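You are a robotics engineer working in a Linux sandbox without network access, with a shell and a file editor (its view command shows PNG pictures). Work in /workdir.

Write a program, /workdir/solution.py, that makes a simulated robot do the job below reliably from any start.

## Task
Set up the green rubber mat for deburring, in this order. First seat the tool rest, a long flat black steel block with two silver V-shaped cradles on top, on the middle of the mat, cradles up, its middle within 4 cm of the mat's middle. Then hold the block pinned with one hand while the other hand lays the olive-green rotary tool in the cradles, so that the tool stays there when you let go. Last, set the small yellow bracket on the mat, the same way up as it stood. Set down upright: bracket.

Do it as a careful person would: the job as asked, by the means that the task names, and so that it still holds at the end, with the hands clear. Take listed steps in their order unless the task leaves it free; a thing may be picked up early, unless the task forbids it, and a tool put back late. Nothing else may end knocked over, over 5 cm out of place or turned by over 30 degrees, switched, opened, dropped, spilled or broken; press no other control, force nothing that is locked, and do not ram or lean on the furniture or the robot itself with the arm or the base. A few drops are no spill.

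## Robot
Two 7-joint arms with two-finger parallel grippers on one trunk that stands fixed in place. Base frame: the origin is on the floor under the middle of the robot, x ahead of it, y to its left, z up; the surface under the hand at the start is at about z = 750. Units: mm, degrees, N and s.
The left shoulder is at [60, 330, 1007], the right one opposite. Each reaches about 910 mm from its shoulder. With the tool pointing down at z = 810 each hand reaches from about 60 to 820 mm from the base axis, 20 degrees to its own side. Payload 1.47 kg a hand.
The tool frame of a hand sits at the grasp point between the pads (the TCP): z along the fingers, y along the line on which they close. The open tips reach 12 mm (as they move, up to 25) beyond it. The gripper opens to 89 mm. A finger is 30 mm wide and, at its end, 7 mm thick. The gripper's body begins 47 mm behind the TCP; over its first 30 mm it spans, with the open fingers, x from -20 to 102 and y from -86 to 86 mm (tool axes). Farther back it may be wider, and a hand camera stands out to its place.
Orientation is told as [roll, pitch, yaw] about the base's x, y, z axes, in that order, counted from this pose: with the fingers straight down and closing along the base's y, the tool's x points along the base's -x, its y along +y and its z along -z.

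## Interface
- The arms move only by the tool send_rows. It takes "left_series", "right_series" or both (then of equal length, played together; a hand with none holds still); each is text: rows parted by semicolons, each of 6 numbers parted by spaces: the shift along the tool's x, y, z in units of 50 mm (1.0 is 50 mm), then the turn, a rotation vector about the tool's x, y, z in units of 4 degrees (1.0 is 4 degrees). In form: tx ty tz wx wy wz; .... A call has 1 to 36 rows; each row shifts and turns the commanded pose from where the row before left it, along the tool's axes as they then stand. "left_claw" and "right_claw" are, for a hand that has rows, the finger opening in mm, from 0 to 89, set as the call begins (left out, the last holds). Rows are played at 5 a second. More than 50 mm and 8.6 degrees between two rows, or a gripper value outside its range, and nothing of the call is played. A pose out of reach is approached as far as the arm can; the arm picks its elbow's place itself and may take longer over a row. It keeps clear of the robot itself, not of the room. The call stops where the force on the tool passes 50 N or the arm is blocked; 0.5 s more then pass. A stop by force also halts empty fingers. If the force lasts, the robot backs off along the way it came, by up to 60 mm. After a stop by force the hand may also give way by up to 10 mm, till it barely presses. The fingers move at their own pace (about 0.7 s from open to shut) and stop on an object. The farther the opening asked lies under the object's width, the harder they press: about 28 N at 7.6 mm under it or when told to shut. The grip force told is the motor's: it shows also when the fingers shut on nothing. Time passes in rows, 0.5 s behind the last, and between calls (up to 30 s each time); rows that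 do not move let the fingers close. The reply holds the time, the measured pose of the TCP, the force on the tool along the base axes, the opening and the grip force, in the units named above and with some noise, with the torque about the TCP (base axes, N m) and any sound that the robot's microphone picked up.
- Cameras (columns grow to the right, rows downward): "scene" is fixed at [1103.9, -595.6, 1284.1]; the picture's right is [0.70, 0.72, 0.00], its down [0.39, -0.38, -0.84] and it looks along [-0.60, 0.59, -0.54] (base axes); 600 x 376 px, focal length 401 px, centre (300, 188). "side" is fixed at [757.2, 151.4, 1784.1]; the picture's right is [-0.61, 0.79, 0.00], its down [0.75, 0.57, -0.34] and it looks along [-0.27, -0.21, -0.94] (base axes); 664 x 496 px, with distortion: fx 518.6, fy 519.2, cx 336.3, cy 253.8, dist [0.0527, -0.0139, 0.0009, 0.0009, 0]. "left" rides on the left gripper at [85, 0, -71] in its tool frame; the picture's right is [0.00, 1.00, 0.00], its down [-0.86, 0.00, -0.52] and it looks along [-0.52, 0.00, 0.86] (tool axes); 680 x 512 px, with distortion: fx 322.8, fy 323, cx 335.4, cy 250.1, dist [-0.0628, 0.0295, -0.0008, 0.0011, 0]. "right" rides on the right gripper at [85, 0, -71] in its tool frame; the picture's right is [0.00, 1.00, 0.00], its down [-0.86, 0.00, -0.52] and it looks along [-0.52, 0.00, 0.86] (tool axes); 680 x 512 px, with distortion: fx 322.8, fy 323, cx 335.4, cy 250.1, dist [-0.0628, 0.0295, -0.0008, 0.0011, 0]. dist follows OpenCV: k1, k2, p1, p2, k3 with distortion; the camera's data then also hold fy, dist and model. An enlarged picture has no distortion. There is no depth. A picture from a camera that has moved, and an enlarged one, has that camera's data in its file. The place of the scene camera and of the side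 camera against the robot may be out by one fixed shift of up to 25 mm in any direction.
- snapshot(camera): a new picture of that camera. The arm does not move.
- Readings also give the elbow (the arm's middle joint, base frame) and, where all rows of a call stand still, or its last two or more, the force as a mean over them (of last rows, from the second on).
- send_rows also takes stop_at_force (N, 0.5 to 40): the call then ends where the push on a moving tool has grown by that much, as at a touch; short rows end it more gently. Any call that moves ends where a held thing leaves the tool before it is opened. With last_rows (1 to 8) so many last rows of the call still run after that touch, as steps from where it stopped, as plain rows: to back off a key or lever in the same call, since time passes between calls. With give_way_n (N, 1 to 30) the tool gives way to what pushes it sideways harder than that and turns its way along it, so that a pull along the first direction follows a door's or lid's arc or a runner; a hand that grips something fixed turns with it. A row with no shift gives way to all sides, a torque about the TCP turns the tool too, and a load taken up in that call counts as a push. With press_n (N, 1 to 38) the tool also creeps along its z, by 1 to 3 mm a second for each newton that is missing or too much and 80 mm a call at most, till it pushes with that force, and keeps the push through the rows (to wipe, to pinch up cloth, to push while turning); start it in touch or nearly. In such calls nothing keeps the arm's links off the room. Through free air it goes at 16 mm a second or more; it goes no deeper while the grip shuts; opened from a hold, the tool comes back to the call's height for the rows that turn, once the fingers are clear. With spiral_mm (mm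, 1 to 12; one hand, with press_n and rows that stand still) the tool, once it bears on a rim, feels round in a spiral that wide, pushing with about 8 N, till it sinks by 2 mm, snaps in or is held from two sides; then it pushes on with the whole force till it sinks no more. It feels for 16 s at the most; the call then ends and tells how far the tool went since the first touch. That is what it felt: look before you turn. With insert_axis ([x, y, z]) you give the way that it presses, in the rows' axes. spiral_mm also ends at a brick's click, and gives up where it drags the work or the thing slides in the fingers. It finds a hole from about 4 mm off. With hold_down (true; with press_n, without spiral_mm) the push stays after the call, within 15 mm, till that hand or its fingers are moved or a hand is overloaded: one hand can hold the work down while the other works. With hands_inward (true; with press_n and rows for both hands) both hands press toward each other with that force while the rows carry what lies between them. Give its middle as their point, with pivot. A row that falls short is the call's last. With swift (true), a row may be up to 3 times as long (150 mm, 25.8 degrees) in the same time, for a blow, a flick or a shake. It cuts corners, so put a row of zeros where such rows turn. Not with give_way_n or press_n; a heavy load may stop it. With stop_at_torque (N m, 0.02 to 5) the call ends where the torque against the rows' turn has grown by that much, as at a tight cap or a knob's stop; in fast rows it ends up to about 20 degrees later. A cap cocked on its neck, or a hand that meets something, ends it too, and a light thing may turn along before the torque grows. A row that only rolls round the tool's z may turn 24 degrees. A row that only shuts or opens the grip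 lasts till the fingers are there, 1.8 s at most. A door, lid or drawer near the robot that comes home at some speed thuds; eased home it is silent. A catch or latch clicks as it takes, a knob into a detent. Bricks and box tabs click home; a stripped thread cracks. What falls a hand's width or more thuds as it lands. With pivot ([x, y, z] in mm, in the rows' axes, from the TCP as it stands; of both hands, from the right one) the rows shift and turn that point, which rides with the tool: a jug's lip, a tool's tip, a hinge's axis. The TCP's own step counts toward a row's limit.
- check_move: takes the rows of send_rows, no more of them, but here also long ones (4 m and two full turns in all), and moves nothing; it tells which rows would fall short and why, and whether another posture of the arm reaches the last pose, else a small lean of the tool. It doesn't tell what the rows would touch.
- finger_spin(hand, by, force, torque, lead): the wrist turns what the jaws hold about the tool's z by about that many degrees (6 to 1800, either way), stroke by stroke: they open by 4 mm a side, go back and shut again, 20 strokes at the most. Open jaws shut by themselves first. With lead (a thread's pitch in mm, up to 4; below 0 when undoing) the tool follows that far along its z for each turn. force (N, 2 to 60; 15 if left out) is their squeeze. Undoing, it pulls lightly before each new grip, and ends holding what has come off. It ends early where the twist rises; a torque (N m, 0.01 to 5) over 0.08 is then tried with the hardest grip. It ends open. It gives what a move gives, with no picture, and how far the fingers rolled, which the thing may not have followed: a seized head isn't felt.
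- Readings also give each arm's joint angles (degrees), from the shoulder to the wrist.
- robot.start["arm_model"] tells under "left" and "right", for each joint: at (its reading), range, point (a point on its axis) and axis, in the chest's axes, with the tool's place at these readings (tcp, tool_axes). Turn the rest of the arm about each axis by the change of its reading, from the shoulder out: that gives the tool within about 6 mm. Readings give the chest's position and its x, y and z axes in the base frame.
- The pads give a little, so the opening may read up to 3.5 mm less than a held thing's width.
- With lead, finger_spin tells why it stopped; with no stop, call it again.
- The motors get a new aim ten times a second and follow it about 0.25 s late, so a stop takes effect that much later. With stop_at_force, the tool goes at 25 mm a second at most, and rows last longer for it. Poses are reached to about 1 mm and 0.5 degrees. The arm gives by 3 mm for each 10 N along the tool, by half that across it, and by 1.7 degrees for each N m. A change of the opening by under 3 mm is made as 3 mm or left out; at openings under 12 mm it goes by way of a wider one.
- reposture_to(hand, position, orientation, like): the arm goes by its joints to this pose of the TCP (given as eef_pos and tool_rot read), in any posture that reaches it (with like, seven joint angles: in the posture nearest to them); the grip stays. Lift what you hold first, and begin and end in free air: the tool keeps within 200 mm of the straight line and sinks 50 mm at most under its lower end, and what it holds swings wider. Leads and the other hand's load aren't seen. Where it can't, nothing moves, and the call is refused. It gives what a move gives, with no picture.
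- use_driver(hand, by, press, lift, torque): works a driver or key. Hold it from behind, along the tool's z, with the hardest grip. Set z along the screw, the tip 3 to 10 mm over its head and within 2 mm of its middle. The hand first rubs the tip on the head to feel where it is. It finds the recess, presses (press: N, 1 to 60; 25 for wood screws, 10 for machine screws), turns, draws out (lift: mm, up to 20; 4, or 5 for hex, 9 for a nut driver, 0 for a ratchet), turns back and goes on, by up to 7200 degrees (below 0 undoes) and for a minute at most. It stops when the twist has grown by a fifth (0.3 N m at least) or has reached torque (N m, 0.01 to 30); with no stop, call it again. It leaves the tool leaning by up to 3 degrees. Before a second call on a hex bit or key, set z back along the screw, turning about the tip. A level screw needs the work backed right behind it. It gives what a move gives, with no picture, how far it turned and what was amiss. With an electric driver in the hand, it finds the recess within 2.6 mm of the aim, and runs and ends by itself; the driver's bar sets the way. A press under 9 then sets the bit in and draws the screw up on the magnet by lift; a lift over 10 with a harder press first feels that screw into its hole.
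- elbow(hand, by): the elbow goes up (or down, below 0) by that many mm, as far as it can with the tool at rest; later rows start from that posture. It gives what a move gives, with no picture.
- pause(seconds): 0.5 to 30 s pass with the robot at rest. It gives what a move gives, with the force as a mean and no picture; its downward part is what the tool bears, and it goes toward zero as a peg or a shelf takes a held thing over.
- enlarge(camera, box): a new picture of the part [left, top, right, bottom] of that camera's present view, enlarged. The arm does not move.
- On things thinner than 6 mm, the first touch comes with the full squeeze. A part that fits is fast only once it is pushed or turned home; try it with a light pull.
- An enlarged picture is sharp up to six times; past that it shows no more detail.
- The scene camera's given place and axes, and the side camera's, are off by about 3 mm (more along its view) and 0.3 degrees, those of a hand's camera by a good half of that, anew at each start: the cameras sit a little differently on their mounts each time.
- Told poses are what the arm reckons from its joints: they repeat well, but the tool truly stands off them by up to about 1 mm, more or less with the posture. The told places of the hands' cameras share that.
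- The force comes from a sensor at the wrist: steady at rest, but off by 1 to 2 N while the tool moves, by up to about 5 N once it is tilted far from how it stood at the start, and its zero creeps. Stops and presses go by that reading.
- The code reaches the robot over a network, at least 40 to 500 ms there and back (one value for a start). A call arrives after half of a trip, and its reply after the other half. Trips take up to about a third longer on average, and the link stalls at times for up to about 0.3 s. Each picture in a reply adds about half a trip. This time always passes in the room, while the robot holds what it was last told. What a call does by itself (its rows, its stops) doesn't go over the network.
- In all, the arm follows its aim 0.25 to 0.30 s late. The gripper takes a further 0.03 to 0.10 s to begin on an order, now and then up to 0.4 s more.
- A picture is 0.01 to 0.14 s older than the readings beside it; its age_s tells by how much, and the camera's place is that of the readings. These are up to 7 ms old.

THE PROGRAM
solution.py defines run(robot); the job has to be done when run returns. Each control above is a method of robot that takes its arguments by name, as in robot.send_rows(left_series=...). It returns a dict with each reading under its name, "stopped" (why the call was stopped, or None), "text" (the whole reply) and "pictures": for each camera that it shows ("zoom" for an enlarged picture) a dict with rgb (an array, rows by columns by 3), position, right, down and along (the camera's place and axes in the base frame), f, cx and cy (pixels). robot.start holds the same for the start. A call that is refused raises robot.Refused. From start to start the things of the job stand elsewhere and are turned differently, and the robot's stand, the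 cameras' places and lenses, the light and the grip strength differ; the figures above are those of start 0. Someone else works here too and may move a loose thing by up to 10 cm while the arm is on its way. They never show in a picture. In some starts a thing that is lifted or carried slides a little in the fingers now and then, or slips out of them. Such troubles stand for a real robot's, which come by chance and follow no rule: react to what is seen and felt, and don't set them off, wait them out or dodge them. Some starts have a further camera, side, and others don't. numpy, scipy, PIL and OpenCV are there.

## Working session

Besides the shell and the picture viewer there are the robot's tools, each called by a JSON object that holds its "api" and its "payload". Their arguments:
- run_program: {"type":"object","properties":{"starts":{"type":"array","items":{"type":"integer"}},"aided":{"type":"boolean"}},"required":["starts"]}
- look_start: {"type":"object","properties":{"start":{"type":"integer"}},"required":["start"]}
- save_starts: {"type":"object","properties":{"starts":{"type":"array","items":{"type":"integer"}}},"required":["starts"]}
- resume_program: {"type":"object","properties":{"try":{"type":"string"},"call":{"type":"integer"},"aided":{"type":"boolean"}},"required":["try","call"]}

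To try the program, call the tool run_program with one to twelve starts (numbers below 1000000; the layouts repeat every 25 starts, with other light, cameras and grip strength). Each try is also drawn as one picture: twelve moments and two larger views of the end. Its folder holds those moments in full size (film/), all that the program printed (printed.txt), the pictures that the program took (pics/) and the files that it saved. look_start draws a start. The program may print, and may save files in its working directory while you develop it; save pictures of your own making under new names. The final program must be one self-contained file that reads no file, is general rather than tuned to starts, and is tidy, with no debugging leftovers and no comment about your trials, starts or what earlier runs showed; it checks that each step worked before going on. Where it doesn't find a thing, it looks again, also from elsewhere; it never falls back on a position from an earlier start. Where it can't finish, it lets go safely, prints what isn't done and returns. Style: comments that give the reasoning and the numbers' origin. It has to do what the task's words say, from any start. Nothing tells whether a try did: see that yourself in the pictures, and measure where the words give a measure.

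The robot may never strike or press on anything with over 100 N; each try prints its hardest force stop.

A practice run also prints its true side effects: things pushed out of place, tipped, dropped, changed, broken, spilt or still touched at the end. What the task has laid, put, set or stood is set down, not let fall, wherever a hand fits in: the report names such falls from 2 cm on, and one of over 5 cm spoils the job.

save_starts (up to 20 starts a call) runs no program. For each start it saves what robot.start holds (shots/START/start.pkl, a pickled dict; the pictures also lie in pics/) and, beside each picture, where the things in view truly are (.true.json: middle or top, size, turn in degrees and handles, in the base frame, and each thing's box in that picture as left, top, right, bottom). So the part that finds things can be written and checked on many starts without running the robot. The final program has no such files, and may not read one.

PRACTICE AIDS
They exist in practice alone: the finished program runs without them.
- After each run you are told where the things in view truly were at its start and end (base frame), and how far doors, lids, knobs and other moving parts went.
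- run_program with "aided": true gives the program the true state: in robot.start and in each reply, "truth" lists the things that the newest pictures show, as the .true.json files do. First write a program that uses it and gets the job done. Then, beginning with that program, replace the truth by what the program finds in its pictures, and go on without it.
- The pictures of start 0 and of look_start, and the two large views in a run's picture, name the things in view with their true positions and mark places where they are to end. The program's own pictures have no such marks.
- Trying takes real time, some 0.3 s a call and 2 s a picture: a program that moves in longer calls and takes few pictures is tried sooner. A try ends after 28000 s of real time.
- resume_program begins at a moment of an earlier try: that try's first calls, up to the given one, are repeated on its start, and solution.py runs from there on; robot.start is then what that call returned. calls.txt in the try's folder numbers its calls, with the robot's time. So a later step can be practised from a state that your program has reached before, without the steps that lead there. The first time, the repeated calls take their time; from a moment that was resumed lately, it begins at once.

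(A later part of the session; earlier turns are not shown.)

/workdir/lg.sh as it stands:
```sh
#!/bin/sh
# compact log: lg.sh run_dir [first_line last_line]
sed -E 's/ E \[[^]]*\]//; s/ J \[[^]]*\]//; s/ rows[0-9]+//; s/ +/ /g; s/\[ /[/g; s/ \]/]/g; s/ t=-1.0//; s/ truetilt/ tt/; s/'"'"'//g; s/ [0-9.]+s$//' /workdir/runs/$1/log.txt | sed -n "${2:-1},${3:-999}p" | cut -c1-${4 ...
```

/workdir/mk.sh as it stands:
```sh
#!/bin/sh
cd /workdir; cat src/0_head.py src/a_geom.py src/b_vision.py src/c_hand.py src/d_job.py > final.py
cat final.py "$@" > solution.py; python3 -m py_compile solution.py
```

View /workdir/runs/030_start215/film.png

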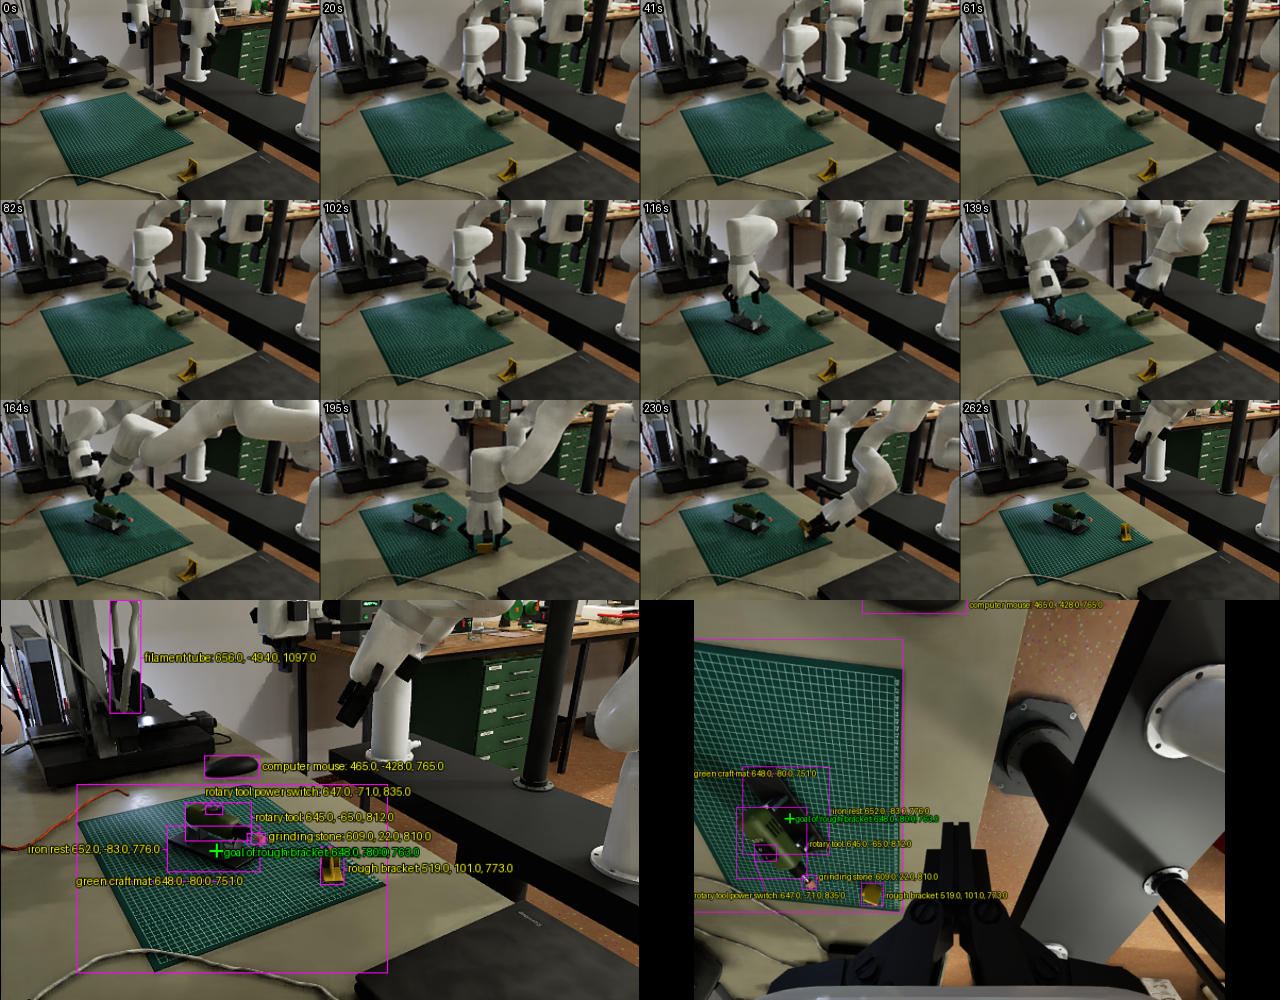

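```bash
cd /workdir && cat runs/025_start215/printed.txt | cut -c1-90; sh mk.sh src/z_dev.py && cmp final.py good_v2.py && echo built-dev
```

```text
Setback: stopped in row 8 (left hand): the held thing left the tool; the commanded pose is
Done: the rest is seated, the tool lies in its cradles and the bracket stands on the mat.
built-dev
```

{"api": "run_program", "payload": {"starts": [215,240], "aided": true}}

```text
start 215: the program ran to its end; ended at 169 s after 88 calls; force stops 0; side effects: none; picture: runs/031_start215/film.png
truly, at the start (base frame, mm): iron rest middle [381.0, -214.0, 774.0], turned -173.0 degrees; green craft mat middle [645.0, -78.0, 751.0], turned -90.0 degrees; rotary tool middle [408.0, 40.0, 769.0], turned -90.0 degrees; iron rest top [381.0, -214.0, 778.0], turned -173.0 degrees; rough bracket middle [574.0, 286.0, 771.0], turned 6.0 degrees; rotary tool power switch middle [414.0, 40.0, 793.0], turned to -7.0 degrees (shut -7.0, open 7.0); grinding stone middle [314.0, 40.0, 767.0], turned to 0.0 degrees (shut 0.0, open 360.0); computer mouse middle [465.0, -428.0, 765.0], turned -96.0 degrees; filament tube middle [656.0, -494.0, 1097.0]; feeder tube middle [805.0, -435.0, 1129.0]
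truly, at the end (base frame, mm): iron rest middle [651.0, -81.0, 776.0], turned -158.0 degrees; green craft mat middle [646.0, -78.0, 751.0], turned -90.0 degrees; rotary tool middle [644.0, -62.0, 812.0], turned -158.0 degrees; iron rest top [651.0, -81.0, 780.0], turned -158.0 degrees; rough bracket middle [540.0, -59.0, 773.0], turned 4.0 degrees; grinding stone middle [609.0, 25.0, 810.0], turned to 0.0 degrees (shut 0.0, open 360.0); rotary tool power switch middle [646.0, -68.0, 835.0], turned to -7.0 degrees (shut -7.0, open 7.0); computer mouse middle [465.0, -428.0, 765.0], turned -96.0 degrees; filament tube middle [656.0, -494.0, 1097.0]
truly, parts that move: rotary tool power switch turns from -7 (shut) to 7 (open) degrees: -7 at the start, -7 to -7 on the way, -7 at the end; grinding stone turns from 0 (shut) to 360 (open) degrees: 0 at the start, 0 to 0 on the way, 0 at the end; laptop lid turns from 0 (shut) to 115 (open) degrees: -0 at the start, -0 to -0 on the way, -0 at the end; green organiser box left clip turns from 0 (shut) to 80 (open) degrees: 0 at the start, 0 to 0 on the way, 0 at the end; green organiser box right clip turns from 0 (shut) to 80 (open) degrees: 0 at the start, 0 to 0 on the way, 0 at the end; blue spring clamp jaw turns from 0 (shut) to 38 (open) degrees: -0 at the start, -0 to -0 on the way, -0 at the end; green organiser box lid turns from 0 (shut) to 110 (open) degrees: -0 at the start, -0 to -0 on the way, -0 at the end
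Setback: stopped in row 8 (right hand): the held thing left the tool;

start 240: the program ran to its end; ended at 168 s after 104 calls; force stops 0; side effects: none; picture: runs/031_start240/film.png
truly, at the start (base frame, mm): iron rest middle [381.0, -214.0, 774.0], turned -173.0 degrees; green craft mat middle [645.0, -78.0, 751.0], turned -90.0 degrees; rotary tool middle [408.0, 40.0, 769.0], turned -90.0 degrees; iron rest top [381.0, -214.0, 778.0], turned -173.0 degrees; rough bracket middle [574.0, 286.0, 771.0], turned 6.0 degrees; filament tube middle [656.0, -494.0, 1097.0]; rotary tool power switch middle [414.0, 40.0, 793.0], turned to -7.0 degrees (shut -7.0, open 7.0); feeder tube middle [805.0, -435.0, 1129.0]; grinding stone middle [314.0, 40.0, 767.0], turned to 0.0 degrees (shut 0.0, open 360.0); computer mouse middle [465.0, -428.0, 765.0], turned -96.0 degrees; desk printer print head middle [637.0, -654.0, 924.0], slid to 0.0 (shut 0.0, open 140.0); desk printer gantry middle [691.0, -654.0, 896.0], slid to -0.0 (shut 0.0, open 240.0); orange test lead middle [844.0, -360.0, 753.0]; black build plate middle [630.0, -699.0, 854.0], turned -90.0 degrees; desk printer bed middle [638.0, -696.0, 846.0], slid to 0.0 (shut 0.0, open 110.0); laptop lid middle [490.0, 520.0, 774.0], turned to -0.0 degrees (shut 0.0, open 115.0)
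truly, at the end (base frame, mm): iron rest middle [647.0, -79.0, 776.0], turned -158.0 degrees; green craft mat middle [646.0, -78.0, 751.0], turned -90.0 degrees; rotary tool middle [639.0, -61.0, 812.0], turned -158.0 degrees; iron rest top [647.0, -79.0, 780.0], turned -158.0 degrees; rough bracket middle [548.0, -40.0, 773.0], turned 5.0 degrees; grinding stone middle [604.0, 26.0, 810.0], turned to 0.5 degrees (shut 0.0, open 360.0); rotary tool power switch middle [642.0, -66.0, 835.0], turned to -7.0 degrees (shut -7.0, open 7.0); computer mouse middle [465.0, -428.0, 765.0], turned -96.0 degrees; filament tube middle [656.0, -494.0, 1097.0]
truly, parts that move: rotary tool power switch turns from -7 (shut) to 7 (open) degrees: -7 at the start, -7 to -7 on the way, -7 at the end; grinding stone turns from 0 (shut) to 360 (open) degrees: 0 at the start, 0 to 0.5 on the way, 0.5 at the end; desk printer print head slides from 0 (shut) to 140 (open) mm: 0 at the start, 0 to 0 on the way, 0 at the end; desk printer gantry slides from 0 (shut) to 240 (open) mm: -0 at the start, -0 to -0 on the way, -0 at the end; desk printer bed slides from 0 (shut) to 110 (open) mm: 0 at the start, 0 to 0 on the way, 0 at the end; laptop lid turns from 0 (shut) to 115 (open) degrees: -0 at the start, -0 to -0 on the way, -0 at the end; green organiser box left clip turns from 0 (shut) to 80 (open) degrees: 0 at the start, 0 to 0 on the way, 0 at the end; green organiser box right clip turns from 0 (shut) to 80 (open) degrees: 0 at the start, 0 to 0 on the way, 0 at the end
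Setback: the right fingers stand at 0 mm, not 60
Setback: stopped in row 1 (right hand): the held thing left the tool; 
Setback: stopped in row 5 (right hand): the held thing left the tool; 
Setback: the rotary tool has slid too far in the fingers
```

```bash
cd /workdir && sh mk.sh && md5sum solution.py; for r in 031_start215 031_start240; do echo == $r; sh lg.sh $r 1 999 130 | sed -n '/SEAT_REST/,/LAY_TOOL/p' | grep -v -E "pic[0-9]" | sed -E 's/\{.*//' | head -60; done
```

```text
56ddccd67ab96689c591d9b0fc4a600d  solution.py
== 031_start215
SEAT_REST
 #5 R t=10.1 [389.8 -280.5 1029.9] [-0.4 -0.1 -81.4] F [-0.2 0.3 -0.3] w 88.8 0.0 
 #6 L t=13.2 [389.6 249.5 1030.2] [0.1 0.1 76.3] F [0.1 -0.1 0.2] w 88.8 0.1 
 #7 R t=15.1 [383.5 -214.6 829.6] [-0.2 0.2 -83.7] F [-0.2 -0.2 0.2] w 80.0 0.1 
 SEE tool rest [382.5 -213.7 750. 276.4 0.] err [-0.1 1.5 0. -0.6] tt 0.0 
 TAKE tool rest (0, 0.3, 180, 0, 80, 60, 0)
 #9 R t=18.4 [382.2 -213.5 828.6] [0.4 0. -83.7] F [0. 0.3 0.3] w 80.0 0.0 
 #10 R t=22.1 [383.5 -213. 766.8] [0. 0. -83.7] F [0.6 0.4 3.9] w 75.6 1.0 TOUCH
 #11 R t=23.2 [381.3 -214.5 771.6] [0. 0. -83.7] F [0.1 -0.1 0.2] w 79.6 0.0 
 #12 R t=24.3 [384.3 -212.4 772.6] [0. 0. -83.7] F [-0.2 0.2 0.1] w 79.6 0.0 
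 #13 R t=27.0 [384.2 -212.5 772.] [-0.2 -0.1 -83.7] F [0.4 0.7 0.1] w 60.0 26.0 
 #14 R t=29.1 [384. -212.3 788.6] [0.2 -0.4 -83.7] F [-0.4 0.3 -5.] w 60.0 25.8 
 #15 R t=31.6 [550.8 -129. 788.5] [0.1 0.1 -73.4] F [0.2 0.4 0.3] w 0.0 21.0 stopped in row 8 (right hand): the held thing left th
PRINT Setback: stopped in row 8 (right hand): the held thing left the tool; the commanded pose is now the measured one
 #17 R t=34.8 [550.5 -129.6 846.9] [0.2 0.2 -73.5] F [0. 0.2 0.2] w 0.0 20.8 
 SEE tool rest [484.7 -163.2 752. 281.2 0.] err [0.6 1.7 0. -0.8] tt 0.0 
SEAT_REST
 #19 R t=38.3 [391. -279.7 1030.4] [-0.1 -0.2 -81.1] F [-0.5 0.5 -0.2] w 0.0 21.1 
 #20 R t=40.3 [485.4 -165. 830.5] [-0.5 -0.1 -79.3] F [0.1 1.2 0.3] w 79.6 0.1 
 #21 R t=41.4 [485. -161.8 831.8] [0.5 0.2 -78.7] F [-0.1 0.4 0.2] w 79.6 0.0 
 SEE tool rest [483.2 -163. 752. 281.4 0.] err [0.1 0.2 0. -0.6] tt 0.0 
 TAKE tool rest (0, 0.3, 180, 0, 80, 60, 0)
 #23 R t=43.8 [483.1 -163. 830.5] [0.1 -0.2 -78.8] F [0. 0.3 0.6] w 79.6 0.1 
 #24 R t=47.7 [483.1 -163.6 767.1] [0.1 -0.2 -78.7] F [-0.9 0. 2.1] w 80.0 0.1 TOUCH
 #25 R t=48.7 [482.3 -162.9 772.4] [-0.4 0.2 -78.6] F [-0.7 0.3 0.5] w 79.6 0.1 
 #26 R t=50.4 [482.8 -163. 772.8] [-0.3 0.1 -78.6] F [-0.4 0.1 0.4] w 60.0 26.6 
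 #27 R t=51.7 [482.6 -163.3 788.2] [-0.3 0.1 -78.6] F [0. 0.2 -5.1] w 60.0 26.5 
 #28 R t=54.4 [648.1 -80.5 790.] [0.1 -0.2 -68.2] F [-0.4 0.5 0.5] w 0.0 19.8 stopped in row 8 (right hand): the held thing left t
PRINT Setback: stopped in row 8 (right hand): the held thing left the tool; the commanded pose is now the measured one
 #30 R t=57.6 [647.7 -80.7 847.7] [0.1 -0.3 -68.2] F [-0.3 0.3 0.4] w 0.0 20.1 
 SEE tool rest [590.1 -112.7 752. 286.5 0.] err [0.3 2.1 0. -0.5] tt 0.0 
SEAT_REST
 #32 R t=62.0 [391.2 -280.9 1030.3] [-0.2 0.2 -81.4] F [-0.1 0.3 0.1] w 0.0 18.5 
 #33 R t=64.5 [590.1 -113.5 831.8] [-0.1 -0.1 -73.7] F [-0.1 -0.1 0.4] w 79.6 0.1 
 SEE tool rest [589.2 -112.8 752. 286.9 0.] err [0.1 1.2 0. -0.1] tt 0.0 
 TAKE tool rest (0, 0.3, 180, 0, 80, 60, 0)
 #35 R t=66.7 [588.9 -112.9 831.1] [0.1 0. -73.1] F [0.2 0.5 0.2] w 79.6 0.1 
 #36 R t=70.4 [589.9 -112.5 767.3] [0. 0. -73.2] F [-0.6 -0.3 0.9] w 79.6 0.1 TOUCH
 #37 R t=71.5 [588.8 -112.6 773.] [0.1 0. -73.2] F [0.1 0.2 0.] w 79.6 0.0 
 #38 R t=73.2 [588.6 -112.8 773.1] [-0.2 -0.1 -73.] F [-1.1 -0.1 0.1] w 60.0 25.6 
 #39 R t=74.6 [588.8 -112.7 789.1] [0.1 0. -73.1] F [-0.5 0.1 -5.] w 60.0 26.2 
 #40 R t=76.8 [649.3 -79.8 789.8] [0.3 0. -67.9] F [-0.2 0.5 -5.4] w 60.0 25.7 
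 #41 R t=78.8 [649.4 -80.3 773.] [-0.2 0. -67.9] F [-0.5 0.3 -4.7] w 60.0 26.2 TOUCH
 #42 R t=80.4 [649.7 -80.4 773.] [-0.2 0. -67.9] F [-0.2 0.5 0.2] w 63.6 0.0 
 #43 R t=81.6 [649.6 -80.4 773.] [-0.2 0. -67.9] F [-0.2 0.4 0.4] w 87.6 0.1 
 #44 R t=83.8 [649. -80.5 830.6] [0. 0. -67.9] F [-0.2 0.3 0.1] w 87.6 0.0 
 SEE tool rest [650.7 -80.4 752. -68. 0.] err [-0.3 0.8 0. 0.] tt 0.0 
LAY_TOOL
== 031_start240
SEAT_REST
 #7 R t=15.1 [390. -278.8 1030.2] [0.1 0.1 -81.1] F [0. -0.2 0.3] w 88.8 0.0 
 #8 L t=17.9 [390.5 251.2 1030.8] [0.2 0. 76.4] F [-0.1 -0.1 -0.1] w 88.8 0.0 
 #9 R t=19.7 [382.4 -213.2 828.6] [-0.2 -0.1 -83.9] F [0. 0.1 0.3] w 79.9 0.1 
 SEE tool rest [383.3 -214.1 750. 276.3 0.] err [0.4 2.3 0. -0.7] tt 0.0 
 TAKE tool rest (0, 0.3, 180, 0, 80, 60, 0)
 #11 R t=21.7 [383.5 -214.8 829.] [0. 0. -83.9] F [0.1 0. 0.1] w 79.9 0.1 
 #12 R t=25.4 [384. -214.5 765.] [-0.1 0. -83.9] F [0.3 -0.3 1.] w 79.9 0.3 TOUCH
 #13 R t=26.3 [383.5 -214.5 770.7] [0.4 -0.1 -84.] F [-0.2 -0.1 -0.4] w 79.9 0.0 
 #14 R t=27.9 [383. -214.7 770.6] [0.1 -0.1 -83.8] F [-2.5 0.2 0.5] w 60.0 27.6 
 #15 R t=29.0 [383.7 -214.2 787.6] [0.1 -0.1 -83.8] F [0.3 0. -0.8] w 58.3 2.3 
PRINT Setback: the right fingers stand at 0 mm, not 60
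 #18 R t=33.0 [383.5 -214.5 792.6] [0.2 -0.1 -83.9] F [0.1 0.2 0.] w 0.0 21.9 stopped in row 1 (right hand): the held thing left t
PRINT Setback: stopped in row 1 (right hand): the held thing left the tool; the commanded pose is now the measured one
 #19 R t=34.3 [382.6 -214.8 850.9] [0.2 -0.1 -83.8] F [0.3 -0.1 0.3] w 0.0 22.0 
 SEE tool rest [386.9 -213.9 750. -84.8 0.] err [0.1 1.9 0. -0.8] tt 0.0 
SEAT_REST
 #21 R t=37.2 [391.3 -279. 1030.1] [0. 0.2 -83.8] F [0.2 -0.1 0.] w 0.0 21.9 
 #22 R t=39.0 [386.1 -214.4 828.4] [-0.1 -0.1 -85.] F [0.2 -0.1 0.4] w 79.9 0.0 
 SEE tool rest [386.8 -214. 750. -84.6 0.] err [0.2 1.8 0. -0.6] tt 0.0 
 TAKE tool rest (0, 0.3, 180, 0, 80, 60, 0)
 #24 R t=41.0 [387.5 -214.5 829.6] [0. -0.1 -84.5] F [0. -0.2 0.2] w 79.9 0.1 
 #25 R t=44.6 [386.9 -213.9 765.2] [0. -0.1 -84.5] F [0.1 -0.1 1.4] w 79.9 0.1 TOUCH
 #26 R t=45.5 [386.9 -213.9 771.1] [0. -0.1 -84.5] F [0.1 -0.2 0.2] w 79.9 0.0 
 #27 R t=47.2 [387. -214.1 770.9] [-0.2 -0.1 -84.5] F [-1.5 -0.1 0.2] w 60.0 28.1 
 #28 R t=48.3 [386.8 -213.9 787.9] [-0.1 -0.1 -84.4] F [0. 0.3 -4.5] w 60.0 27.7 
 #29 R t=50.0 [484.8 -163.3 788.5] [0.2 -0.1 -78.1] F [0.2 0. 0.5] w 0.0 22.3 stopped in row 5 (right hand): the held thing left t
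PRINT Setback: stopped in row 5 (right hand): the held thing left the tool; the commanded pose is now the measured one
 #31 R t=53.0 [484.3 -163.1 846.4] [0.2 -0.1 -78.1] F [0. -0.1 -0.1] w 0.0 22.5 
 SEE tool rest [450.5 -182.9 750. 279.8 0.] err [1.1 1.3 -2. 0.8] tt 2.0 
SEAT_REST
 #33 R t=55.8 [390.8 -279.1 1030.] [0. 0.2 -81.2] F [0.1 0.1 -0.1] w 0.0 22.2 
 #34 R t=57.7 [449.7 -183.4 829.] [-0.2 -0.2 -80.3] F [0.2 0.2 0.3] w 79.7 0.0 
 SEE tool rest [450.5 -182.8 750. 279.1 0.] err [1. 1.4 -2. 0.1] tt 2.0 
 TAKE tool rest (0, 0.3, 180, 0, 80, 60, 0)
 #36 R t=59.5 [451.1 -183.1 829.1] [0. 0.2 -80.8] F [-0.2 0.1 0.1] w 79.7 0.1 
 #37 R t=63.2 [451.1 -183.2 766.6] [0.1 0.1 -80.9] F [-0.9 -0.4 2.] w 79.9 0.2 TOUCH
 #38 R t=64.0 [451.1 -183.3 772.5] [0.1 0.2 -80.8] F [-0.2 -0.1 0.2] w 79.7 0.0 
 #39 R t=65.6 [450.7 -183.4 772.3] [0.1 0.1 -80.8] F [-0.9 -0.4 0.6] w 60.0 27.8 
 #40 R t=66.8 [450.8 -182.8 788.5] [-0.2 0. -80.8] F [0. 0. -4.8] w 60.0 27.9 
 #41 R t=69.3 [645.3 -80.2 789.6] [0.1 -0.2 -67.9] F [-0.3 0. -4.8] w 60.0 27.9 
 #42 R t=70.9 [645.1 -79.7 775.6] [0.2 -0.1 -68.] F [-0.4 0.2 -4.9] w 60.0 27.9 TOUCH
 #43 R t=72.0 [646. -79.8 776.8] [0.1 0.1 -68.] F [-0.1 0.2 0.2] w 63.6 0.0 
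 #44 R t=73.2 [645.8 -79.7 775.6] [0.1 0.1 -68.] F [-0.2 0.1 0.2] w 87.6 0.1 
 #45 R t=74.5 [645. -80.1 833.7] [0.1 0.1 -68.] F [0. 0.1 -0.1] w 87.6 0.0 
 SEE tool rest [646.8 -78.4 752. 291.7 0.] err [-0.3 0.9 0. -0.3] tt 0.0 
LAY_TOOL
```

{"api": "run_program", "payload": {"starts": [249,265,279,305,328,359,385,421,467,513], "aided": false}}

```text
start 249: the program ran to its end; ended at 131 s after 75 calls; force stops 0; side effects: none; picture: runs/032_start249/film.png
truly, at the start (base frame, mm): iron rest middle [403.0, -282.0, 774.0], turned 4.0 degrees; green craft mat middle [695.0, -178.0, 751.0], turned -90.0 degrees; rotary tool middle [458.0, -60.0, 769.0], turned -90.0 degrees; iron rest top [403.0, -282.0, 778.0], turned 4.0 degrees; rough bracket middle [461.0, 40.0, 771.0], turned -36.0 degrees; rotary tool power switch middle [464.0, -60.0, 793.0], turned to -7.0 degrees (shut -7.0, open 7.0); grinding stone middle [364.0, -60.0, 767.0], turned to 0.0 degrees (shut 0.0, open 360.0); usb cable middle [895.0, 175.0, 753.0]; computer mouse middle [515.0, -528.0, 765.0], turned -96.0 degrees; usb stick middle [750.0, 380.0, 803.0], turned -90.0 degrees; laptop lid middle [540.0, 420.0, 774.0], turned to -0.0 degrees (shut 0.0, open 115.0)
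truly, at the end (base frame, mm): iron rest middle [695.0, -177.0, 776.0], turned -158.0 degrees; green craft mat middle [696.0, -178.0, 751.0], turned -90.0 degrees; rotary tool middle [687.0, -158.0, 812.0], turned -158.0 degrees; iron rest top [695.0, -177.0, 780.0], turned -158.0 degrees; rough bracket middle [578.0, -160.0, 773.0], turned -35.0 degrees; grinding stone middle [651.0, -71.0, 810.0], turned to -0.0 degrees (shut 0.0, open 360.0); rotary tool power switch middle [689.0, -163.0, 835.0], turned to -7.0 degrees (shut -7.0, open 7.0); computer mouse middle [515.0, -528.0, 765.0], turned -96.0 degrees; filament tube middle [706.0, -594.0, 1097.0]
truly, parts that move: rotary tool power switch turns from -7 (shut) to 7 (open) degrees: -7 at the start, -7 to -7 on the way, -7 at the end; grinding stone turns from 0 (shut) to 360 (open) degrees: 0 at the start, 0 to 0 on the way, -0 at the end; laptop lid turns from 0 (shut) to 115 (open) degrees: -0 at the start, -0 to -0 on the way, -0 at the end
Setback: stopped in row 15 (right hand): the held thing left the tool; the commanded pose is now the measured one
Done: the rest is seated, the tool lies in its cradles and the bracket stands on the mat.

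start 265: the program ran to its end; ended at 101 s after 63 calls; force stops 0; side effects: none; picture: runs/032_start265/film.png
truly, at the start (base frame, mm): iron rest middle [381.0, -214.0, 774.0], turned -173.0 degrees; green craft mat middle [645.0, -78.0, 751.0], turned -90.0 degrees; rotary tool middle [408.0, 40.0, 769.0], turned -90.0 degrees; iron rest top [381.0, -214.0, 778.0], turned -173.0 degrees; rough bracket middle [574.0, 286.0, 771.0], turned 6.0 degrees; rotary tool power switch middle [414.0, 40.0, 793.0], turned to -7.0 degrees (shut -7.0, open 7.0); grinding stone middle [314.0, 40.0, 767.0], turned to 0.0 degrees (shut 0.0, open 360.0); laptop lid middle [490.0, 520.0, 774.0], turned to -0.0 degrees (shut 0.0, open 115.0); filament tube middle [656.0, -494.0, 1097.0]; laptop middle [490.0, 520.0, 758.0], turned -90.0 degrees; usb stick middle [700.0, 480.0, 803.0], turned -90.0 degrees; computer mouse middle [465.0, -428.0, 765.0], turned -96.0 degrees; usb hub middle [700.0, 480.0, 765.0], turned -90.0 degrees; usb cable middle [845.0, 275.0, 753.0]
truly, at the end (base frame, mm): iron rest middle [647.0, -84.0, 776.0], turned -158.0 degrees; green craft mat middle [646.0, -78.0, 751.0], turned -90.0 degrees; rotary tool middle [640.0, -65.0, 812.0], turned -158.0 degrees; iron rest top [647.0, -84.0, 780.0], turned -158.0 degrees; rough bracket middle [539.0, -60.0, 773.0], turned 5.0 degrees; grinding stone middle [605.0, 22.0, 810.0], turned to -0.1 degrees (shut 0.0, open 360.0); rotary tool power switch middle [642.0, -71.0, 835.0], turned to -7.0 degrees (shut -7.0, open 7.0); computer mouse middle [465.0, -428.0, 765.0], turned -96.0 degrees; filament tube middle [656.0, -494.0, 1097.0]
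truly, parts that move: rotary tool power switch turns from -7 (shut) to 7 (open) degrees: -7 at the start, -7 to -7 on the way, -7 at the end; grinding stone turns from 0 (shut) to 360 (open) degrees: 0 at the start, -0.1 to 0 on the way, -0.1 at the end; laptop lid turns from 0 (shut) to 115 (open) degrees: -0 at the start, -0 to -0 on the way, -0 at the end; green organiser box left clip turns from 0 (shut) to 80 (open) degrees: 0 at the start, 0 to 0 on the way, 0 at the end; green organiser box right clip turns from 0 (shut) to 80 (open) degrees: 0 at the start, 0 to 0 on the way, 0 at the end; blue spring clamp jaw turns from 0 (shut) to 38 (open) degrees: -0 at the start, -0 to -0 on the way, -0 at the end; green organiser box lid turns from 0 (shut) to 110 (open) degrees: -0 at the start, -0 to -0 on the way, -0 at the end
Done: the rest is seated, the tool lies in its cradles and the bracket stands on the mat.

start 279: the program ran to its end; ended at 144 s after 79 calls; force stops 0; side effects: none; picture: runs/032_start279/film.png
truly, at the start (base frame, mm): iron rest middle [287.0, -121.0, 774.0], turned 170.0 degrees; green craft mat middle [545.0, -28.0, 751.0], turned -90.0 degrees; rotary tool middle [308.0, 90.0, 769.0], turned -90.0 degrees; iron rest top [287.0, -121.0, 778.0], turned 170.0 degrees; rough bracket middle [259.0, 262.0, 771.0], turned 31.0 degrees; filament tube middle [573.0, -451.0, 1101.0]; feeder tube middle [705.0, -385.0, 1129.0]; orange test lead middle [744.0, -310.0, 753.0]; usb cable middle [745.0, 325.0, 753.0]; computer mouse middle [365.0, -378.0, 765.0], turned -96.0 degrees; desk printer print head middle [537.0, -604.0, 924.0], slid to 0.0 (shut 0.0, open 140.0); desk printer gantry middle [591.0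, -604.0, 896.0], slid to -0.0 (shut 0.0, open 240.0); clamp holder middle [938.0, -315.0, 988.0], turned -90.0 degrees; usb stick middle [600.0, 530.0, 803.0], turned -90.0 degrees; rotary tool power switch middle [314.0, 90.0, 793.0], turned to -7.0 degrees (shut -7.0, open 7.0); quick clamp jaw middle [938.0, -314.0, 1082.0], slid to 0.0 (shut 0.0, open 70.0)
truly, at the end (base frame, mm): iron rest middle [547.0, -36.0, 776.0], turned -158.0 degrees; green craft mat middle [547.0, -28.0, 751.0], turned -90.0 degrees; rotary tool middle [540.0, -18.0, 812.0], turned -158.0 degrees; iron rest top [547.0, -36.0, 780.0], turned -158.0 degrees; rough bracket middle [443.0, 1.0, 773.0], turned 30.0 degrees; grinding stone middle [505.0, 70.0, 810.0], turned to -0.4 degrees (shut 0.0, open 360.0); filament tube middle [556.0, -444.0, 1097.0]; rotary tool power switch middle [542.0, -23.0, 835.0], turned to -7.0 degrees (shut -7.0, open 7.0); computer mouse middle [365.0, -378.0, 765.0], turned -96.0 degrees; feeder tube middle [705.0, -385.0, 1129.0]; desk printer print head middle [537.0, -604.0, 924.0], slid to 0.0 (shut 0.0, open 140.0); desk printer gantry middle [591.0, -604.0, 896.0], slid to -0.0 (shut 0.0, open 240.0)
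truly, parts that move: desk printer print head slides from 0 (shut) to 140 (open) mm: 0 at the start, 0 to 0 on the way, 0 at the end; desk printer gantry slides from 0 (shut) to 240 (open) mm: -0 at the start, -0 to -0 on the way, -0 at the end; rotary tool power switch turns from -7 (shut) to 7 (open) degrees: -7 at the start, -7 to -7 on the way, -7 at the end; quick clamp jaw slides from 0 (shut) to 70 (open) mm: 0 at the start, 0 to 0 on the way, 0 at the end; blue spring clamp jaw turns from 0 (shut) to 38 (open) degrees: -0 at the start, -0 to -0 on the way, -0 at the end; grinding stone turns from 0 (shut) to 360 (open) degrees: 0 at the start, -0.4 to 0 on the way, -0.4 at the end; laptop lid turns from 0 (shut) to 115 (open) degrees: -0 at the start, -0 to -0 on the way, -0 at the end; green organiser box left clip turns from 0 (shut) to 80 (open) degrees: 0 at the start, 0 to 0 on the way, 0 at the end
Setback: the rotary tool has slid too far in the fingers
Done: the rest is seated, the tool lies in its cradles and the bracket stands on the mat.

start 305: the program ran to its end; ended at 133 s after 67 calls; force stops 0; side effects: none; picture: runs/032_start305/film.png
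truly, at the start (base frame, mm): iron rest middle [400.0, -300.0, 774.0], turned 0.0 degrees; green craft mat middle [645.0, -178.0, 751.0], turned -90.0 degrees; rotary tool middle [408.0, -60.0, 769.0], turned -90.0 degrees; iron rest top [400.0, -300.0, 778.0], turned 0.0 degrees; rough bracket middle [587.0, 131.0, 771.0], turned -16.0 degrees; filament tube middle [656.0, -594.0, 1097.0]; computer mouse middle [465.0, -528.0, 765.0], turned -96.0 degrees; rotary tool power switch middle [414.0, -60.0, 793.0], turned to -7.0 degrees (shut -7.0, open 7.0); grinding stone middle [314.0, -60.0, 767.0], turned to 0.0 degrees (shut 0.0, open 360.0); desk printer print head middle [637.0, -754.0, 924.0], slid to 0.0 (shut 0.0, open 140.0); feeder tube middle [805.0, -535.0, 1129.0]; desk printer gantry middle [691.0, -754.0, 896.0], slid to -0.0 (shut 0.0, open 240.0); belt tension knob middle [405.0, -787.0, 800.0], turned to 0.0 degrees (shut 0.0, open 360.0); black build plate middle [630.0, -799.0, 854.0], turned -90.0 degrees; desk printer bed middle [638.0, -797.0, 846.0], slid to 0.0 (shut 0.0, open 110.0); short black lead middle [389.0, -786.0, 752.0]
truly, at the end (base frame, mm): iron rest middle [645.0, -178.0, 776.0], turned -158.0 degrees; green craft mat middle [646.0, -178.0, 751.0], turned -90.0 degrees; rotary tool middle [638.0, -159.0, 812.0], turned -158.0 degrees; iron rest top [645.0, -178.0, 780.0], turned -158.0 degrees; rough bracket middle [536.0, -161.0, 773.0], turned 29.0 degrees; grinding stone middle [602.0, -72.0, 810.0], turned to 0.0 degrees (shut 0.0, open 360.0); rotary tool power switch middle [640.0, -165.0, 835.0], turned to -7.0 degrees (shut -7.0, open 7.0); computer mouse middle [465.0, -528.0, 765.0], turned -96.0 degrees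; filament tube middle [656.0, -594.0, 1097.0]
truly, parts that move: rotary tool power switch turns from -7 (shut) to 7 (open) degrees: -7 at the start, -7 to -7 on the way, -7 at the end; grinding stone turns from 0 (shut) to 360 (open) degrees: 0 at the start, 0 to 0 on the way, 0 at the end; desk printer print head slides from 0 (shut) to 140 (open) mm: 0 at the start, 0 to 0 on the way, 0 at the end; desk printer gantry slides from 0 (shut) to 240 (open) mm: -0 at the start, -0 to -0 on the way, -0 at the end; belt tension knob turns from 0 (shut) to 360 (open) degrees: 0 at the start, 0 to 0 on the way, 0 at the end; desk printer bed slides from 0 (shut) to 110 (open) mm: 0 at the start, 0 to 0 on the way, 0 at the end; laptop lid turns from 0 (shut) to 115 (open) degrees: -0 at the start, -0 to -0 on the way, -0 at the end
Done: the rest is seated, the tool lies in its cradles and the bracket stands on the mat.

start 328: the program ran to its end; ended at 132 s after 88 calls; force stops 0; side effects: none; picture: runs/032_start328/film.png
truly, at the start (base frame, mm): iron rest middle [346.0, -269.0, 774.0], turned 0.0 degrees; green craft mat middle [595.0, -128.0, 751.0], turned -90.0 degrees; rotary tool middle [358.0, -10.0, 769.0], turned -90.0 degrees; iron rest top [346.0, -269.0, 778.0], turned 0.0 degrees; rough bracket middle [330.0, 206.0, 771.0], turned 105.0 degrees; rotary tool power switch middle [364.0, -10.0, 793.0], turned to -7.0 degrees (shut -7.0, open 7.0); filament tube middle [606.0, -544.0, 1097.0]; grinding stone middle [264.0, -10.0, 767.0], turned to 0.0 degrees (shut 0.0, open 360.0); computer mouse middle [415.0, -478.0, 765.0], turned -96.0 degrees; feeder tube middle [755.0, -485.0, 1129.0]; desk printer print head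 middle [587.0, -704.0, 924.0], slid to 0.0 (shut 0.0, open 140.0); desk printer gantry middle [641.0, -704.0, 896.0], slid to -0.0 (shut 0.0, open 240.0)
truly, at the end (base frame, mm): iron rest middle [594.0, -124.0, 776.0], turned -158.0 degrees; green craft mat middle [597.0, -128.0, 751.0], turned -90.0 degrees; rotary tool middle [585.0, -104.0, 812.0], turned -158.0 degrees; iron rest top [594.0, -124.0, 780.0], turned -158.0 degrees; rough bracket middle [482.0, -100.0, 773.0], turned 60.0 degrees; grinding stone middle [550.0, -17.0, 810.0], turned to 0.0 degrees (shut 0.0, open 360.0); rotary tool power switch middle [588.0, -110.0, 835.0], turned to -7.0 degrees (shut -7.0, open 7.0); computer mouse middle [415.0, -478.0, 765.0], turned -96.0 degrees; filament tube middle [606.0, -544.0, 1097.0]; feeder tube middle [755.0, -485.0, 1129.0]; desk printer print head middle [587.0, -704.0, 924.0], slid to 0.0 (shut 0.0, open 140.0)
truly, parts that move: rotary tool power switch turns from -7 (shut) to 7 (open) degrees: -7 at the start, -7 to -7 on the way, -7 at the end; grinding stone turns from 0 (shut) to 360 (open) degrees: 0 at the start, 0 to 0 on the way, 0 at the end; desk printer print head slides from 0 (shut) to 140 (open) mm: 0 at the start, 0 to 0 on the way, 0 at the end; desk printer gantry slides from 0 (shut) to 240 (open) mm: -0 at the start, -0 to -0 on the way, -0 at the end; laptop lid turns from 0 (shut) to 115 (open) degrees: -0 at the start, -0 to -0 on the way, -0 at the end; belt tension knob turns from 0 (shut) to 360 (open) degrees: 0 at the start, 0 to 0 on the way, 0 at the end; green organiser box left clip turns from 0 (shut) to 80 (open) degrees: 0 at the start, 0 to 0 on the way, 0 at the end; green organiser box right clip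 turns from 0 (shut) to 80 (open) degrees: 0 at the start, 0 to 0 on the way, 0 at the end
Setback: stopped in row 1 (right hand): the held thing left the tool; the commanded pose is now the measured one
Setback: stopped in row 21 (right hand): the held thing left the tool; the commanded pose is now the measured one
Setback: the rotary tool has slid too far in the fingers
Done: the rest is seated, the tool lies in its cradles and the bracket stands on the mat.

start 359: the program ran to its end; ended at 160 s after 86 calls; force stops 0; side effects: none; picture: runs/032_start359/film.png
truly, at the start (base frame, mm): iron rest middle [497.0, -228.0, 774.0], turned -168.0 degrees; green craft mat middle [745.0, -128.0, 751.0], turned -90.0 degrees; rotary tool middle [508.0, -10.0, 769.0], turned -90.0 degrees; iron rest top [497.0, -228.0, 778.0], turned -168.0 degrees; rough bracket middle [461.0, 48.0, 771.0], turned 75.0 degrees; grinding stone middle [414.0, -10.0, 767.0], turned to 0.0 degrees (shut 0.0, open 360.0); rotary tool power switch middle [514.0, -10.0, 793.0], turned to -7.0 degrees (shut -7.0, open 7.0); computer mouse middle [565.0, -478.0, 765.0], turned -96.0 degrees
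truly, at the end (base frame, mm): iron rest middle [735.0, -124.0, 776.0], turned -158.0 degrees; green craft mat middle [746.0, -128.0, 751.0], turned -90.0 degrees; rotary tool middle [727.0, -106.0, 812.0], turned -158.0 degrees; iron rest top [735.0, -124.0, 780.0], turned -158.0 degrees; rough bracket middle [622.0, 59.0, 773.0], turned 57.0 degrees; grinding stone middle [692.0, -19.0, 810.0], turned to -0.0 degrees (shut 0.0, open 360.0); rotary tool power switch middle [729.0, -111.0, 835.0], turned to -7.0 degrees (shut -7.0, open 7.0); computer mouse middle [565.0, -478.0, 765.0], turned -96.0 degrees; filament tube middle [756.0, -544.0, 1097.0]
truly, parts that move: grinding stone turns from 0 (shut) to 360 (open) degrees: 0 at the start, 0 to 0 on the way, -0 at the end; rotary tool power switch turns from -7 (shut) to 7 (open) degrees: -7 at the start, -7 to -7 on the way, -7 at the end; laptop lid turns from 0 (shut) to 115 (open) degrees: -0 at the start, -0 to -0 on the way, -0 at the end; green organiser box left clip turns from 0 (shut) to 80 (open) degrees: 0 at the start, 0 to 0 on the way, 0 at the end; green organiser box right clip turns from 0 (shut) to 80 (open) degrees: 0 at the start, 0 to 0 on the way, 0 at the end; blue spring clamp jaw turns from 0 (shut) to 38 (open) degrees: -0 at the start, -0 to -0 on the way, -0 at the end; green organiser box lid turns from 0 (shut) to 110 (open) degrees: -0 at the start, -0 to -0 on the way, -0 at the end
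Setback: stopped in row 10 (left hand): the held thing left the tool; the commanded pose is now the measured one
Setback: stopped in row 7 (left hand): the held thing left the tool; the commanded pose is now the measured one
Done: the rest is seated, the tool lies in its cradles and the bracket stands on the mat.

start 385: the program ran to its end; ended at 106 s after 65 calls; force stops 0; side effects: none; picture: runs/032_start385/film.png
truly, at the start (base frame, mm): iron rest middle [386.0, -227.0, 774.0], turned 157.0 degrees; green craft mat middle [645.0, -28.0, 751.0], turned -90.0 degrees; rotary tool middle [408.0, 90.0, 769.0], turned -90.0 degrees; iron rest top [386.0, -227.0, 778.0], turned 157.0 degrees; rough bracket middle [467.0, 330.0, 771.0], turned -160.0 degrees; rotary tool power switch middle [414.0, 90.0, 793.0], turned to -7.0 degrees (shut -7.0, open 7.0); grinding stone middle [314.0, 90.0, 767.0], turned to 0.0 degrees (shut 0.0, open 360.0); computer mouse middle [465.0, -378.0, 765.0], turned -96.0 degrees; filament tube middle [656.0, -444.0, 1097.0]; feeder tube middle [805.0, -385.0, 1129.0]
truly, at the end (base frame, mm): iron rest middle [647.0, -30.0, 776.0], turned -158.0 degrees; green craft mat middle [646.0, -28.0, 751.0], turned -90.0 degrees; rotary tool middle [640.0, -12.0, 812.0], turned -158.0 degrees; iron rest top [647.0, -30.0, 780.0], turned -158.0 degrees; rough bracket middle [538.0, -1.0, 773.0], turned -160.0 degrees; grinding stone middle [605.0, 75.0, 810.0], turned to -0.0 degrees (shut 0.0, open 360.0); rotary tool power switch middle [642.0, -18.0, 835.0], turned to -7.0 degrees (shut -7.0, open 7.0); computer mouse middle [465.0, -378.0, 765.0], turned -96.0 degrees; filament tube middle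 [656.0, -444.0, 1097.0]
truly, parts that move: rotary tool power switch turns from -7 (shut) to 7 (open) degrees: -7 at the start, -7 to -7 on the way, -7 at the end; grinding stone turns from 0 (shut) to 360 (open) degrees: 0 at the start, 0 to 0 on the way, -0 at the end; laptop lid turns from 0 (shut) to 115 (open) degrees: -0 at the start, -0 to -0 on the way, -0 at the end; belt tension knob turns from 0 (shut) to 360 (open) degrees: 0 at the start, 0 to 0 on the way, 0 at the end; green organiser box left clip turns from 0 (shut) to 80 (open) degrees: 0 at the start, 0 to 0 on the way, 0 at the end; green organiser box right clip turns from 0 (shut) to 80 (open) degrees: 0 at the start, 0 to 0 on the way, 0 at the end; blue spring clamp jaw turns from 0 (shut) to 38 (open) degrees: -0 at the start, -0 to -0 on the way, -0 at the end; green organiser box lid turns from 0 (shut) to 110 (open) degrees: -0 at the start, -0 to -0 on the way, -0 at the end
Done: the rest is seated, the tool lies in its cradles and the bracket stands on the mat.

start 421: the program ran to its end; ended at 154 s after 89 calls; force stops 0; side effects: none; picture: runs/032_start421/film.png
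truly, at the start (base frame, mm): iron rest middle [475.0, -133.0, 774.0], turned -29.0 degrees; green craft mat middle [745.0, -78.0, 751.0], turned -90.0 degrees; rotary tool middle [508.0, 40.0, 769.0], turned -90.0 degrees; iron rest top [475.0, -133.0, 778.0], turned -29.0 degrees; rough bracket middle [643.0, 248.0, 771.0], turned 139.0 degrees; rotary tool power switch middle [514.0, 40.0, 793.0], turned to -7.0 degrees (shut -7.0, open 7.0); grinding stone middle [414.0, 40.0, 767.0], turned to 0.0 degrees (shut 0.0, open 360.0); computer mouse middle [565.0, -428.0, 765.0], turned -96.0 degrees; filament tube middle [756.0, -494.0, 1097.0]
truly, at the end (base frame, mm): iron rest middle [727.0, -89.0, 776.0], turned -158.0 degrees; green craft mat middle [746.0, -78.0, 751.0], turned -90.0 degrees; rotary tool middle [720.0, -72.0, 812.0], turned -158.0 degrees; iron rest top [727.0, -89.0, 780.0], turned -158.0 degrees; rough bracket middle [621.0, -40.0, 773.0], turned -176.0 degrees; grinding stone middle [685.0, 15.0, 810.0], turned to 0.0 degrees (shut 0.0, open 360.0); rotary tool power switch middle [722.0, -77.0, 835.0], turned to -7.0 degrees (shut -7.0, open 7.0); computer mouse middle [565.0, -428.0, 765.0], turned -96.0 degrees; filament tube middle [756.0, -494.0, 1097.0]
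truly, parts that move: rotary tool power switch turns from -7 (shut) to 7 (open) degrees: -7 at the start, -7 to -7 on the way, -7 at the end; grinding stone turns from 0 (shut) to 360 (open) degrees: 0 at the start, 0 to 0 on the way, 0 at the end; laptop lid turns from 0 (shut) to 115 (open) degrees: -0 at the start, -0 to -0 on the way, -0 at the end; green organiser box left clip turns from 0 (shut) to 80 (open) degrees: 0 at the start, 0 to 0 on the way, 0 at the end; blue spring clamp jaw turns from 0 (shut) to 38 (open) degrees: -0 at the start, -0 to -0 on the way, -0 at the end; green organiser box lid turns from 0 (shut) to 110 (open) degrees: -0 at the start, -0 to -0 on the way, -0 at the end; grey spring clamp jaw turns from 0 (shut) to 38 (open) degrees: -0 at the start, -0 to -0 on the way, -0 at the end
Setback: stopped in row 5 (right hand): the held thing left the tool; the commanded pose is now the measured one
Setback: stopped in row 15 (right hand): the held thing left the tool; the commanded pose is now the measured one
Done: the rest is seated, the tool lies in its cradles and the bracket stands on the mat.

start 467: the program ran to its end; ended at 107 s after 63 calls; force stops 0; side effects: none; picture: runs/032_start467/film.png
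truly, at the start (base frame, mm): iron rest middle [421.0, -275.0, 774.0], turned -7.0 degrees; green craft mat middle [695.0, -178.0, 751.0], turned -90.0 degrees; rotary tool middle [458.0, -60.0, 769.0], turned -90.0 degrees; iron rest top [421.0, -275.0, 778.0], turned -7.0 degrees; rough bracket middle [590.0, 168.0, 771.0], turned 143.0 degrees; rotary tool power switch middle [464.0, -60.0, 793.0], turned to -7.0 degrees (shut -7.0, open 7.0); computer mouse middle [515.0, -528.0, 765.0], turned -96.0 degrees; grinding stone middle [364.0, -60.0, 767.0], turned to 0.0 degrees (shut 0.0, open 360.0); filament tube middle [706.0, -594.0, 1097.0]; laptop lid middle [540.0, 420.0, 774.0], turned to -0.0 degrees (shut 0.0, open 115.0); laptop middle [540.0, 420.0, 758.0], turned -90.0 degrees
truly, at the end (base frame, mm): iron rest middle [699.0, -179.0, 776.0], turned -158.0 degrees; green craft mat middle [696.0, -178.0, 751.0], turned -90.0 degrees; rotary tool middle [692.0, -160.0, 812.0], turned -158.0 degrees; iron rest top [699.0, -179.0, 780.0], turned -158.0 degrees; rough bracket middle [581.0, -141.0, 773.0], turned 142.0 degrees; grinding stone middle [656.0, -73.0, 810.0], turned to -0.0 degrees (shut 0.0, open 360.0); rotary tool power switch middle [694.0, -166.0, 835.0], turned to -7.0 degrees (shut -7.0, open 7.0); computer mouse middle [515.0, -528.0, 765.0], turned -96.0 degrees; filament tube middle [706.0, -594.0, 1097.0]
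truly, parts that move: rotary tool power switch turns from -7 (shut) to 7 (open) degrees: -7 at the start, -7 to -7 on the way, -7 at the end; grinding stone turns from 0 (shut) to 360 (open) degrees: 0 at the start, 0 to 0 on the way, -0 at the end; laptop lid turns from 0 (shut) to 115 (open) degrees: -0 at the start, -0 to -0 on the way, -0 at the end; green organiser box left clip turns from 0 (shut) to 80 (open) degrees: 0 at the start, 0 to 0 on the way, 0 at the end; green organiser box right clip turns from 0 (shut) to 80 (open) degrees: 0 at the start, 0 to 0 on the way, 0 at the end; blue spring clamp jaw turns from 0 (shut) to 38 (open) degrees: -0 at the start, -0 to -0 on the way, -0 at the end; green organiser box lid turns from 0 (shut) to 110 (open) degrees: -0 at the start, -0 to -0 on the way, -0 at the end
Done: the rest is seated, the tool lies in its cradles and the bracket stands on the mat.

start 513: the program ran to its end; ended at 116 s after 65 calls; force stops 0; side effects: none; picture: runs/032_start513/film.png
truly, at the start (base frame, mm): iron rest middle [322.0, -148.0, 774.0], turned 15.0 degrees; green craft mat middle [595.0, -28.0, 751.0], turned -90.0 degrees; rotary tool middle [358.0, 90.0, 769.0], turned -90.0 degrees; iron rest top [322.0, -148.0, 778.0], turned 15.0 degrees; rough bracket middle [533.0, 269.0, 771.0], turned 126.0 degrees; rotary tool power switch middle [364.0, 90.0, 793.0], turned to -7.0 degrees (shut -7.0, open 7.0); computer mouse middle [415.0, -378.0, 765.0], turned -96.0 degrees; filament tube middle [606.0, -444.0, 1097.0]; grinding stone middle [264.0, 90.0, 767.0], turned to 0.0 degrees (shut 0.0, open 360.0); usb stick middle [650.0, 530.0, 803.0], turned -90.0 degrees; feeder tube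 middle [755.0, -385.0, 1129.0]; usb cable middle [795.0, 325.0, 753.0]; laptop lid middle [440.0, 570.0, 774.0], turned to -0.0 degrees (shut 0.0, open 115.0); usb hub middle [650.0, 530.0, 765.0], turned -90.0 degrees; laptop middle [440.0, 570.0, 758.0], turned -90.0 degrees
truly, at the end (base frame, mm): iron rest middle [598.0, -30.0, 776.0], turned -158.0 degrees; green craft mat middle [596.0, -28.0, 751.0], turned -90.0 degrees; rotary tool middle [591.0, -13.0, 812.0], turned -158.0 degrees; iron rest top [598.0, -30.0, 780.0], turned -158.0 degrees; rough bracket middle [481.0, -2.0, 773.0], turned 126.0 degrees; grinding stone middle [556.0, 74.0, 810.0], turned to -0.0 degrees (shut 0.0, open 360.0); rotary tool power switch middle [594.0, -18.0, 835.0], turned to -7.0 degrees (shut -7.0, open 7.0); computer mouse middle [415.0, -378.0, 765.0], turned -96.0 degrees; filament tube middle [606.0, -444.0, 1097.0]; feeder tube middle [755.0, -385.0, 1129.0]; desk printer print head middle [587.0, -604.0, 924.0], slid to 0.0 (shut 0.0, open 140.0)
truly, parts that move: rotary tool power switch turns from -7 (shut) to 7 (open) degrees: -7 at the start, -7 to -7 on the way, -7 at the end; grinding stone turns from 0 (shut) to 360 (open) degrees: 0 at the start, 0 to 0 on the way, -0 at the end; laptop lid turns from 0 (shut) to 115 (open) degrees: -0 at the start, -0 to -0 on the way, -0 at the end; desk printer print head slides from 0 (shut) to 140 (open) mm: 0 at the start, 0 to 0 on the way, 0 at the end; green organiser box left clip turns from 0 (shut) to 80 (open) degrees: 0 at the start, 0 to 0 on the way, 0 at the end; green organiser box right clip turns from 0 (shut) to 80 (open) degrees: 0 at the start, 0 to 0 on the way, 0 at the end; blue spring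 clamp jaw turns from 0 (shut) to 38 (open) degrees: -0 at the start, -0 to -0 on the way, -0 at the end; green organiser box lid turns from 0 (shut) to 110 (open) degrees: -0 at the start, -0 to -0 on the way, -0 at the end
Done: the rest is seated, the tool lies in its cradles and the bracket stands on the mat.
```

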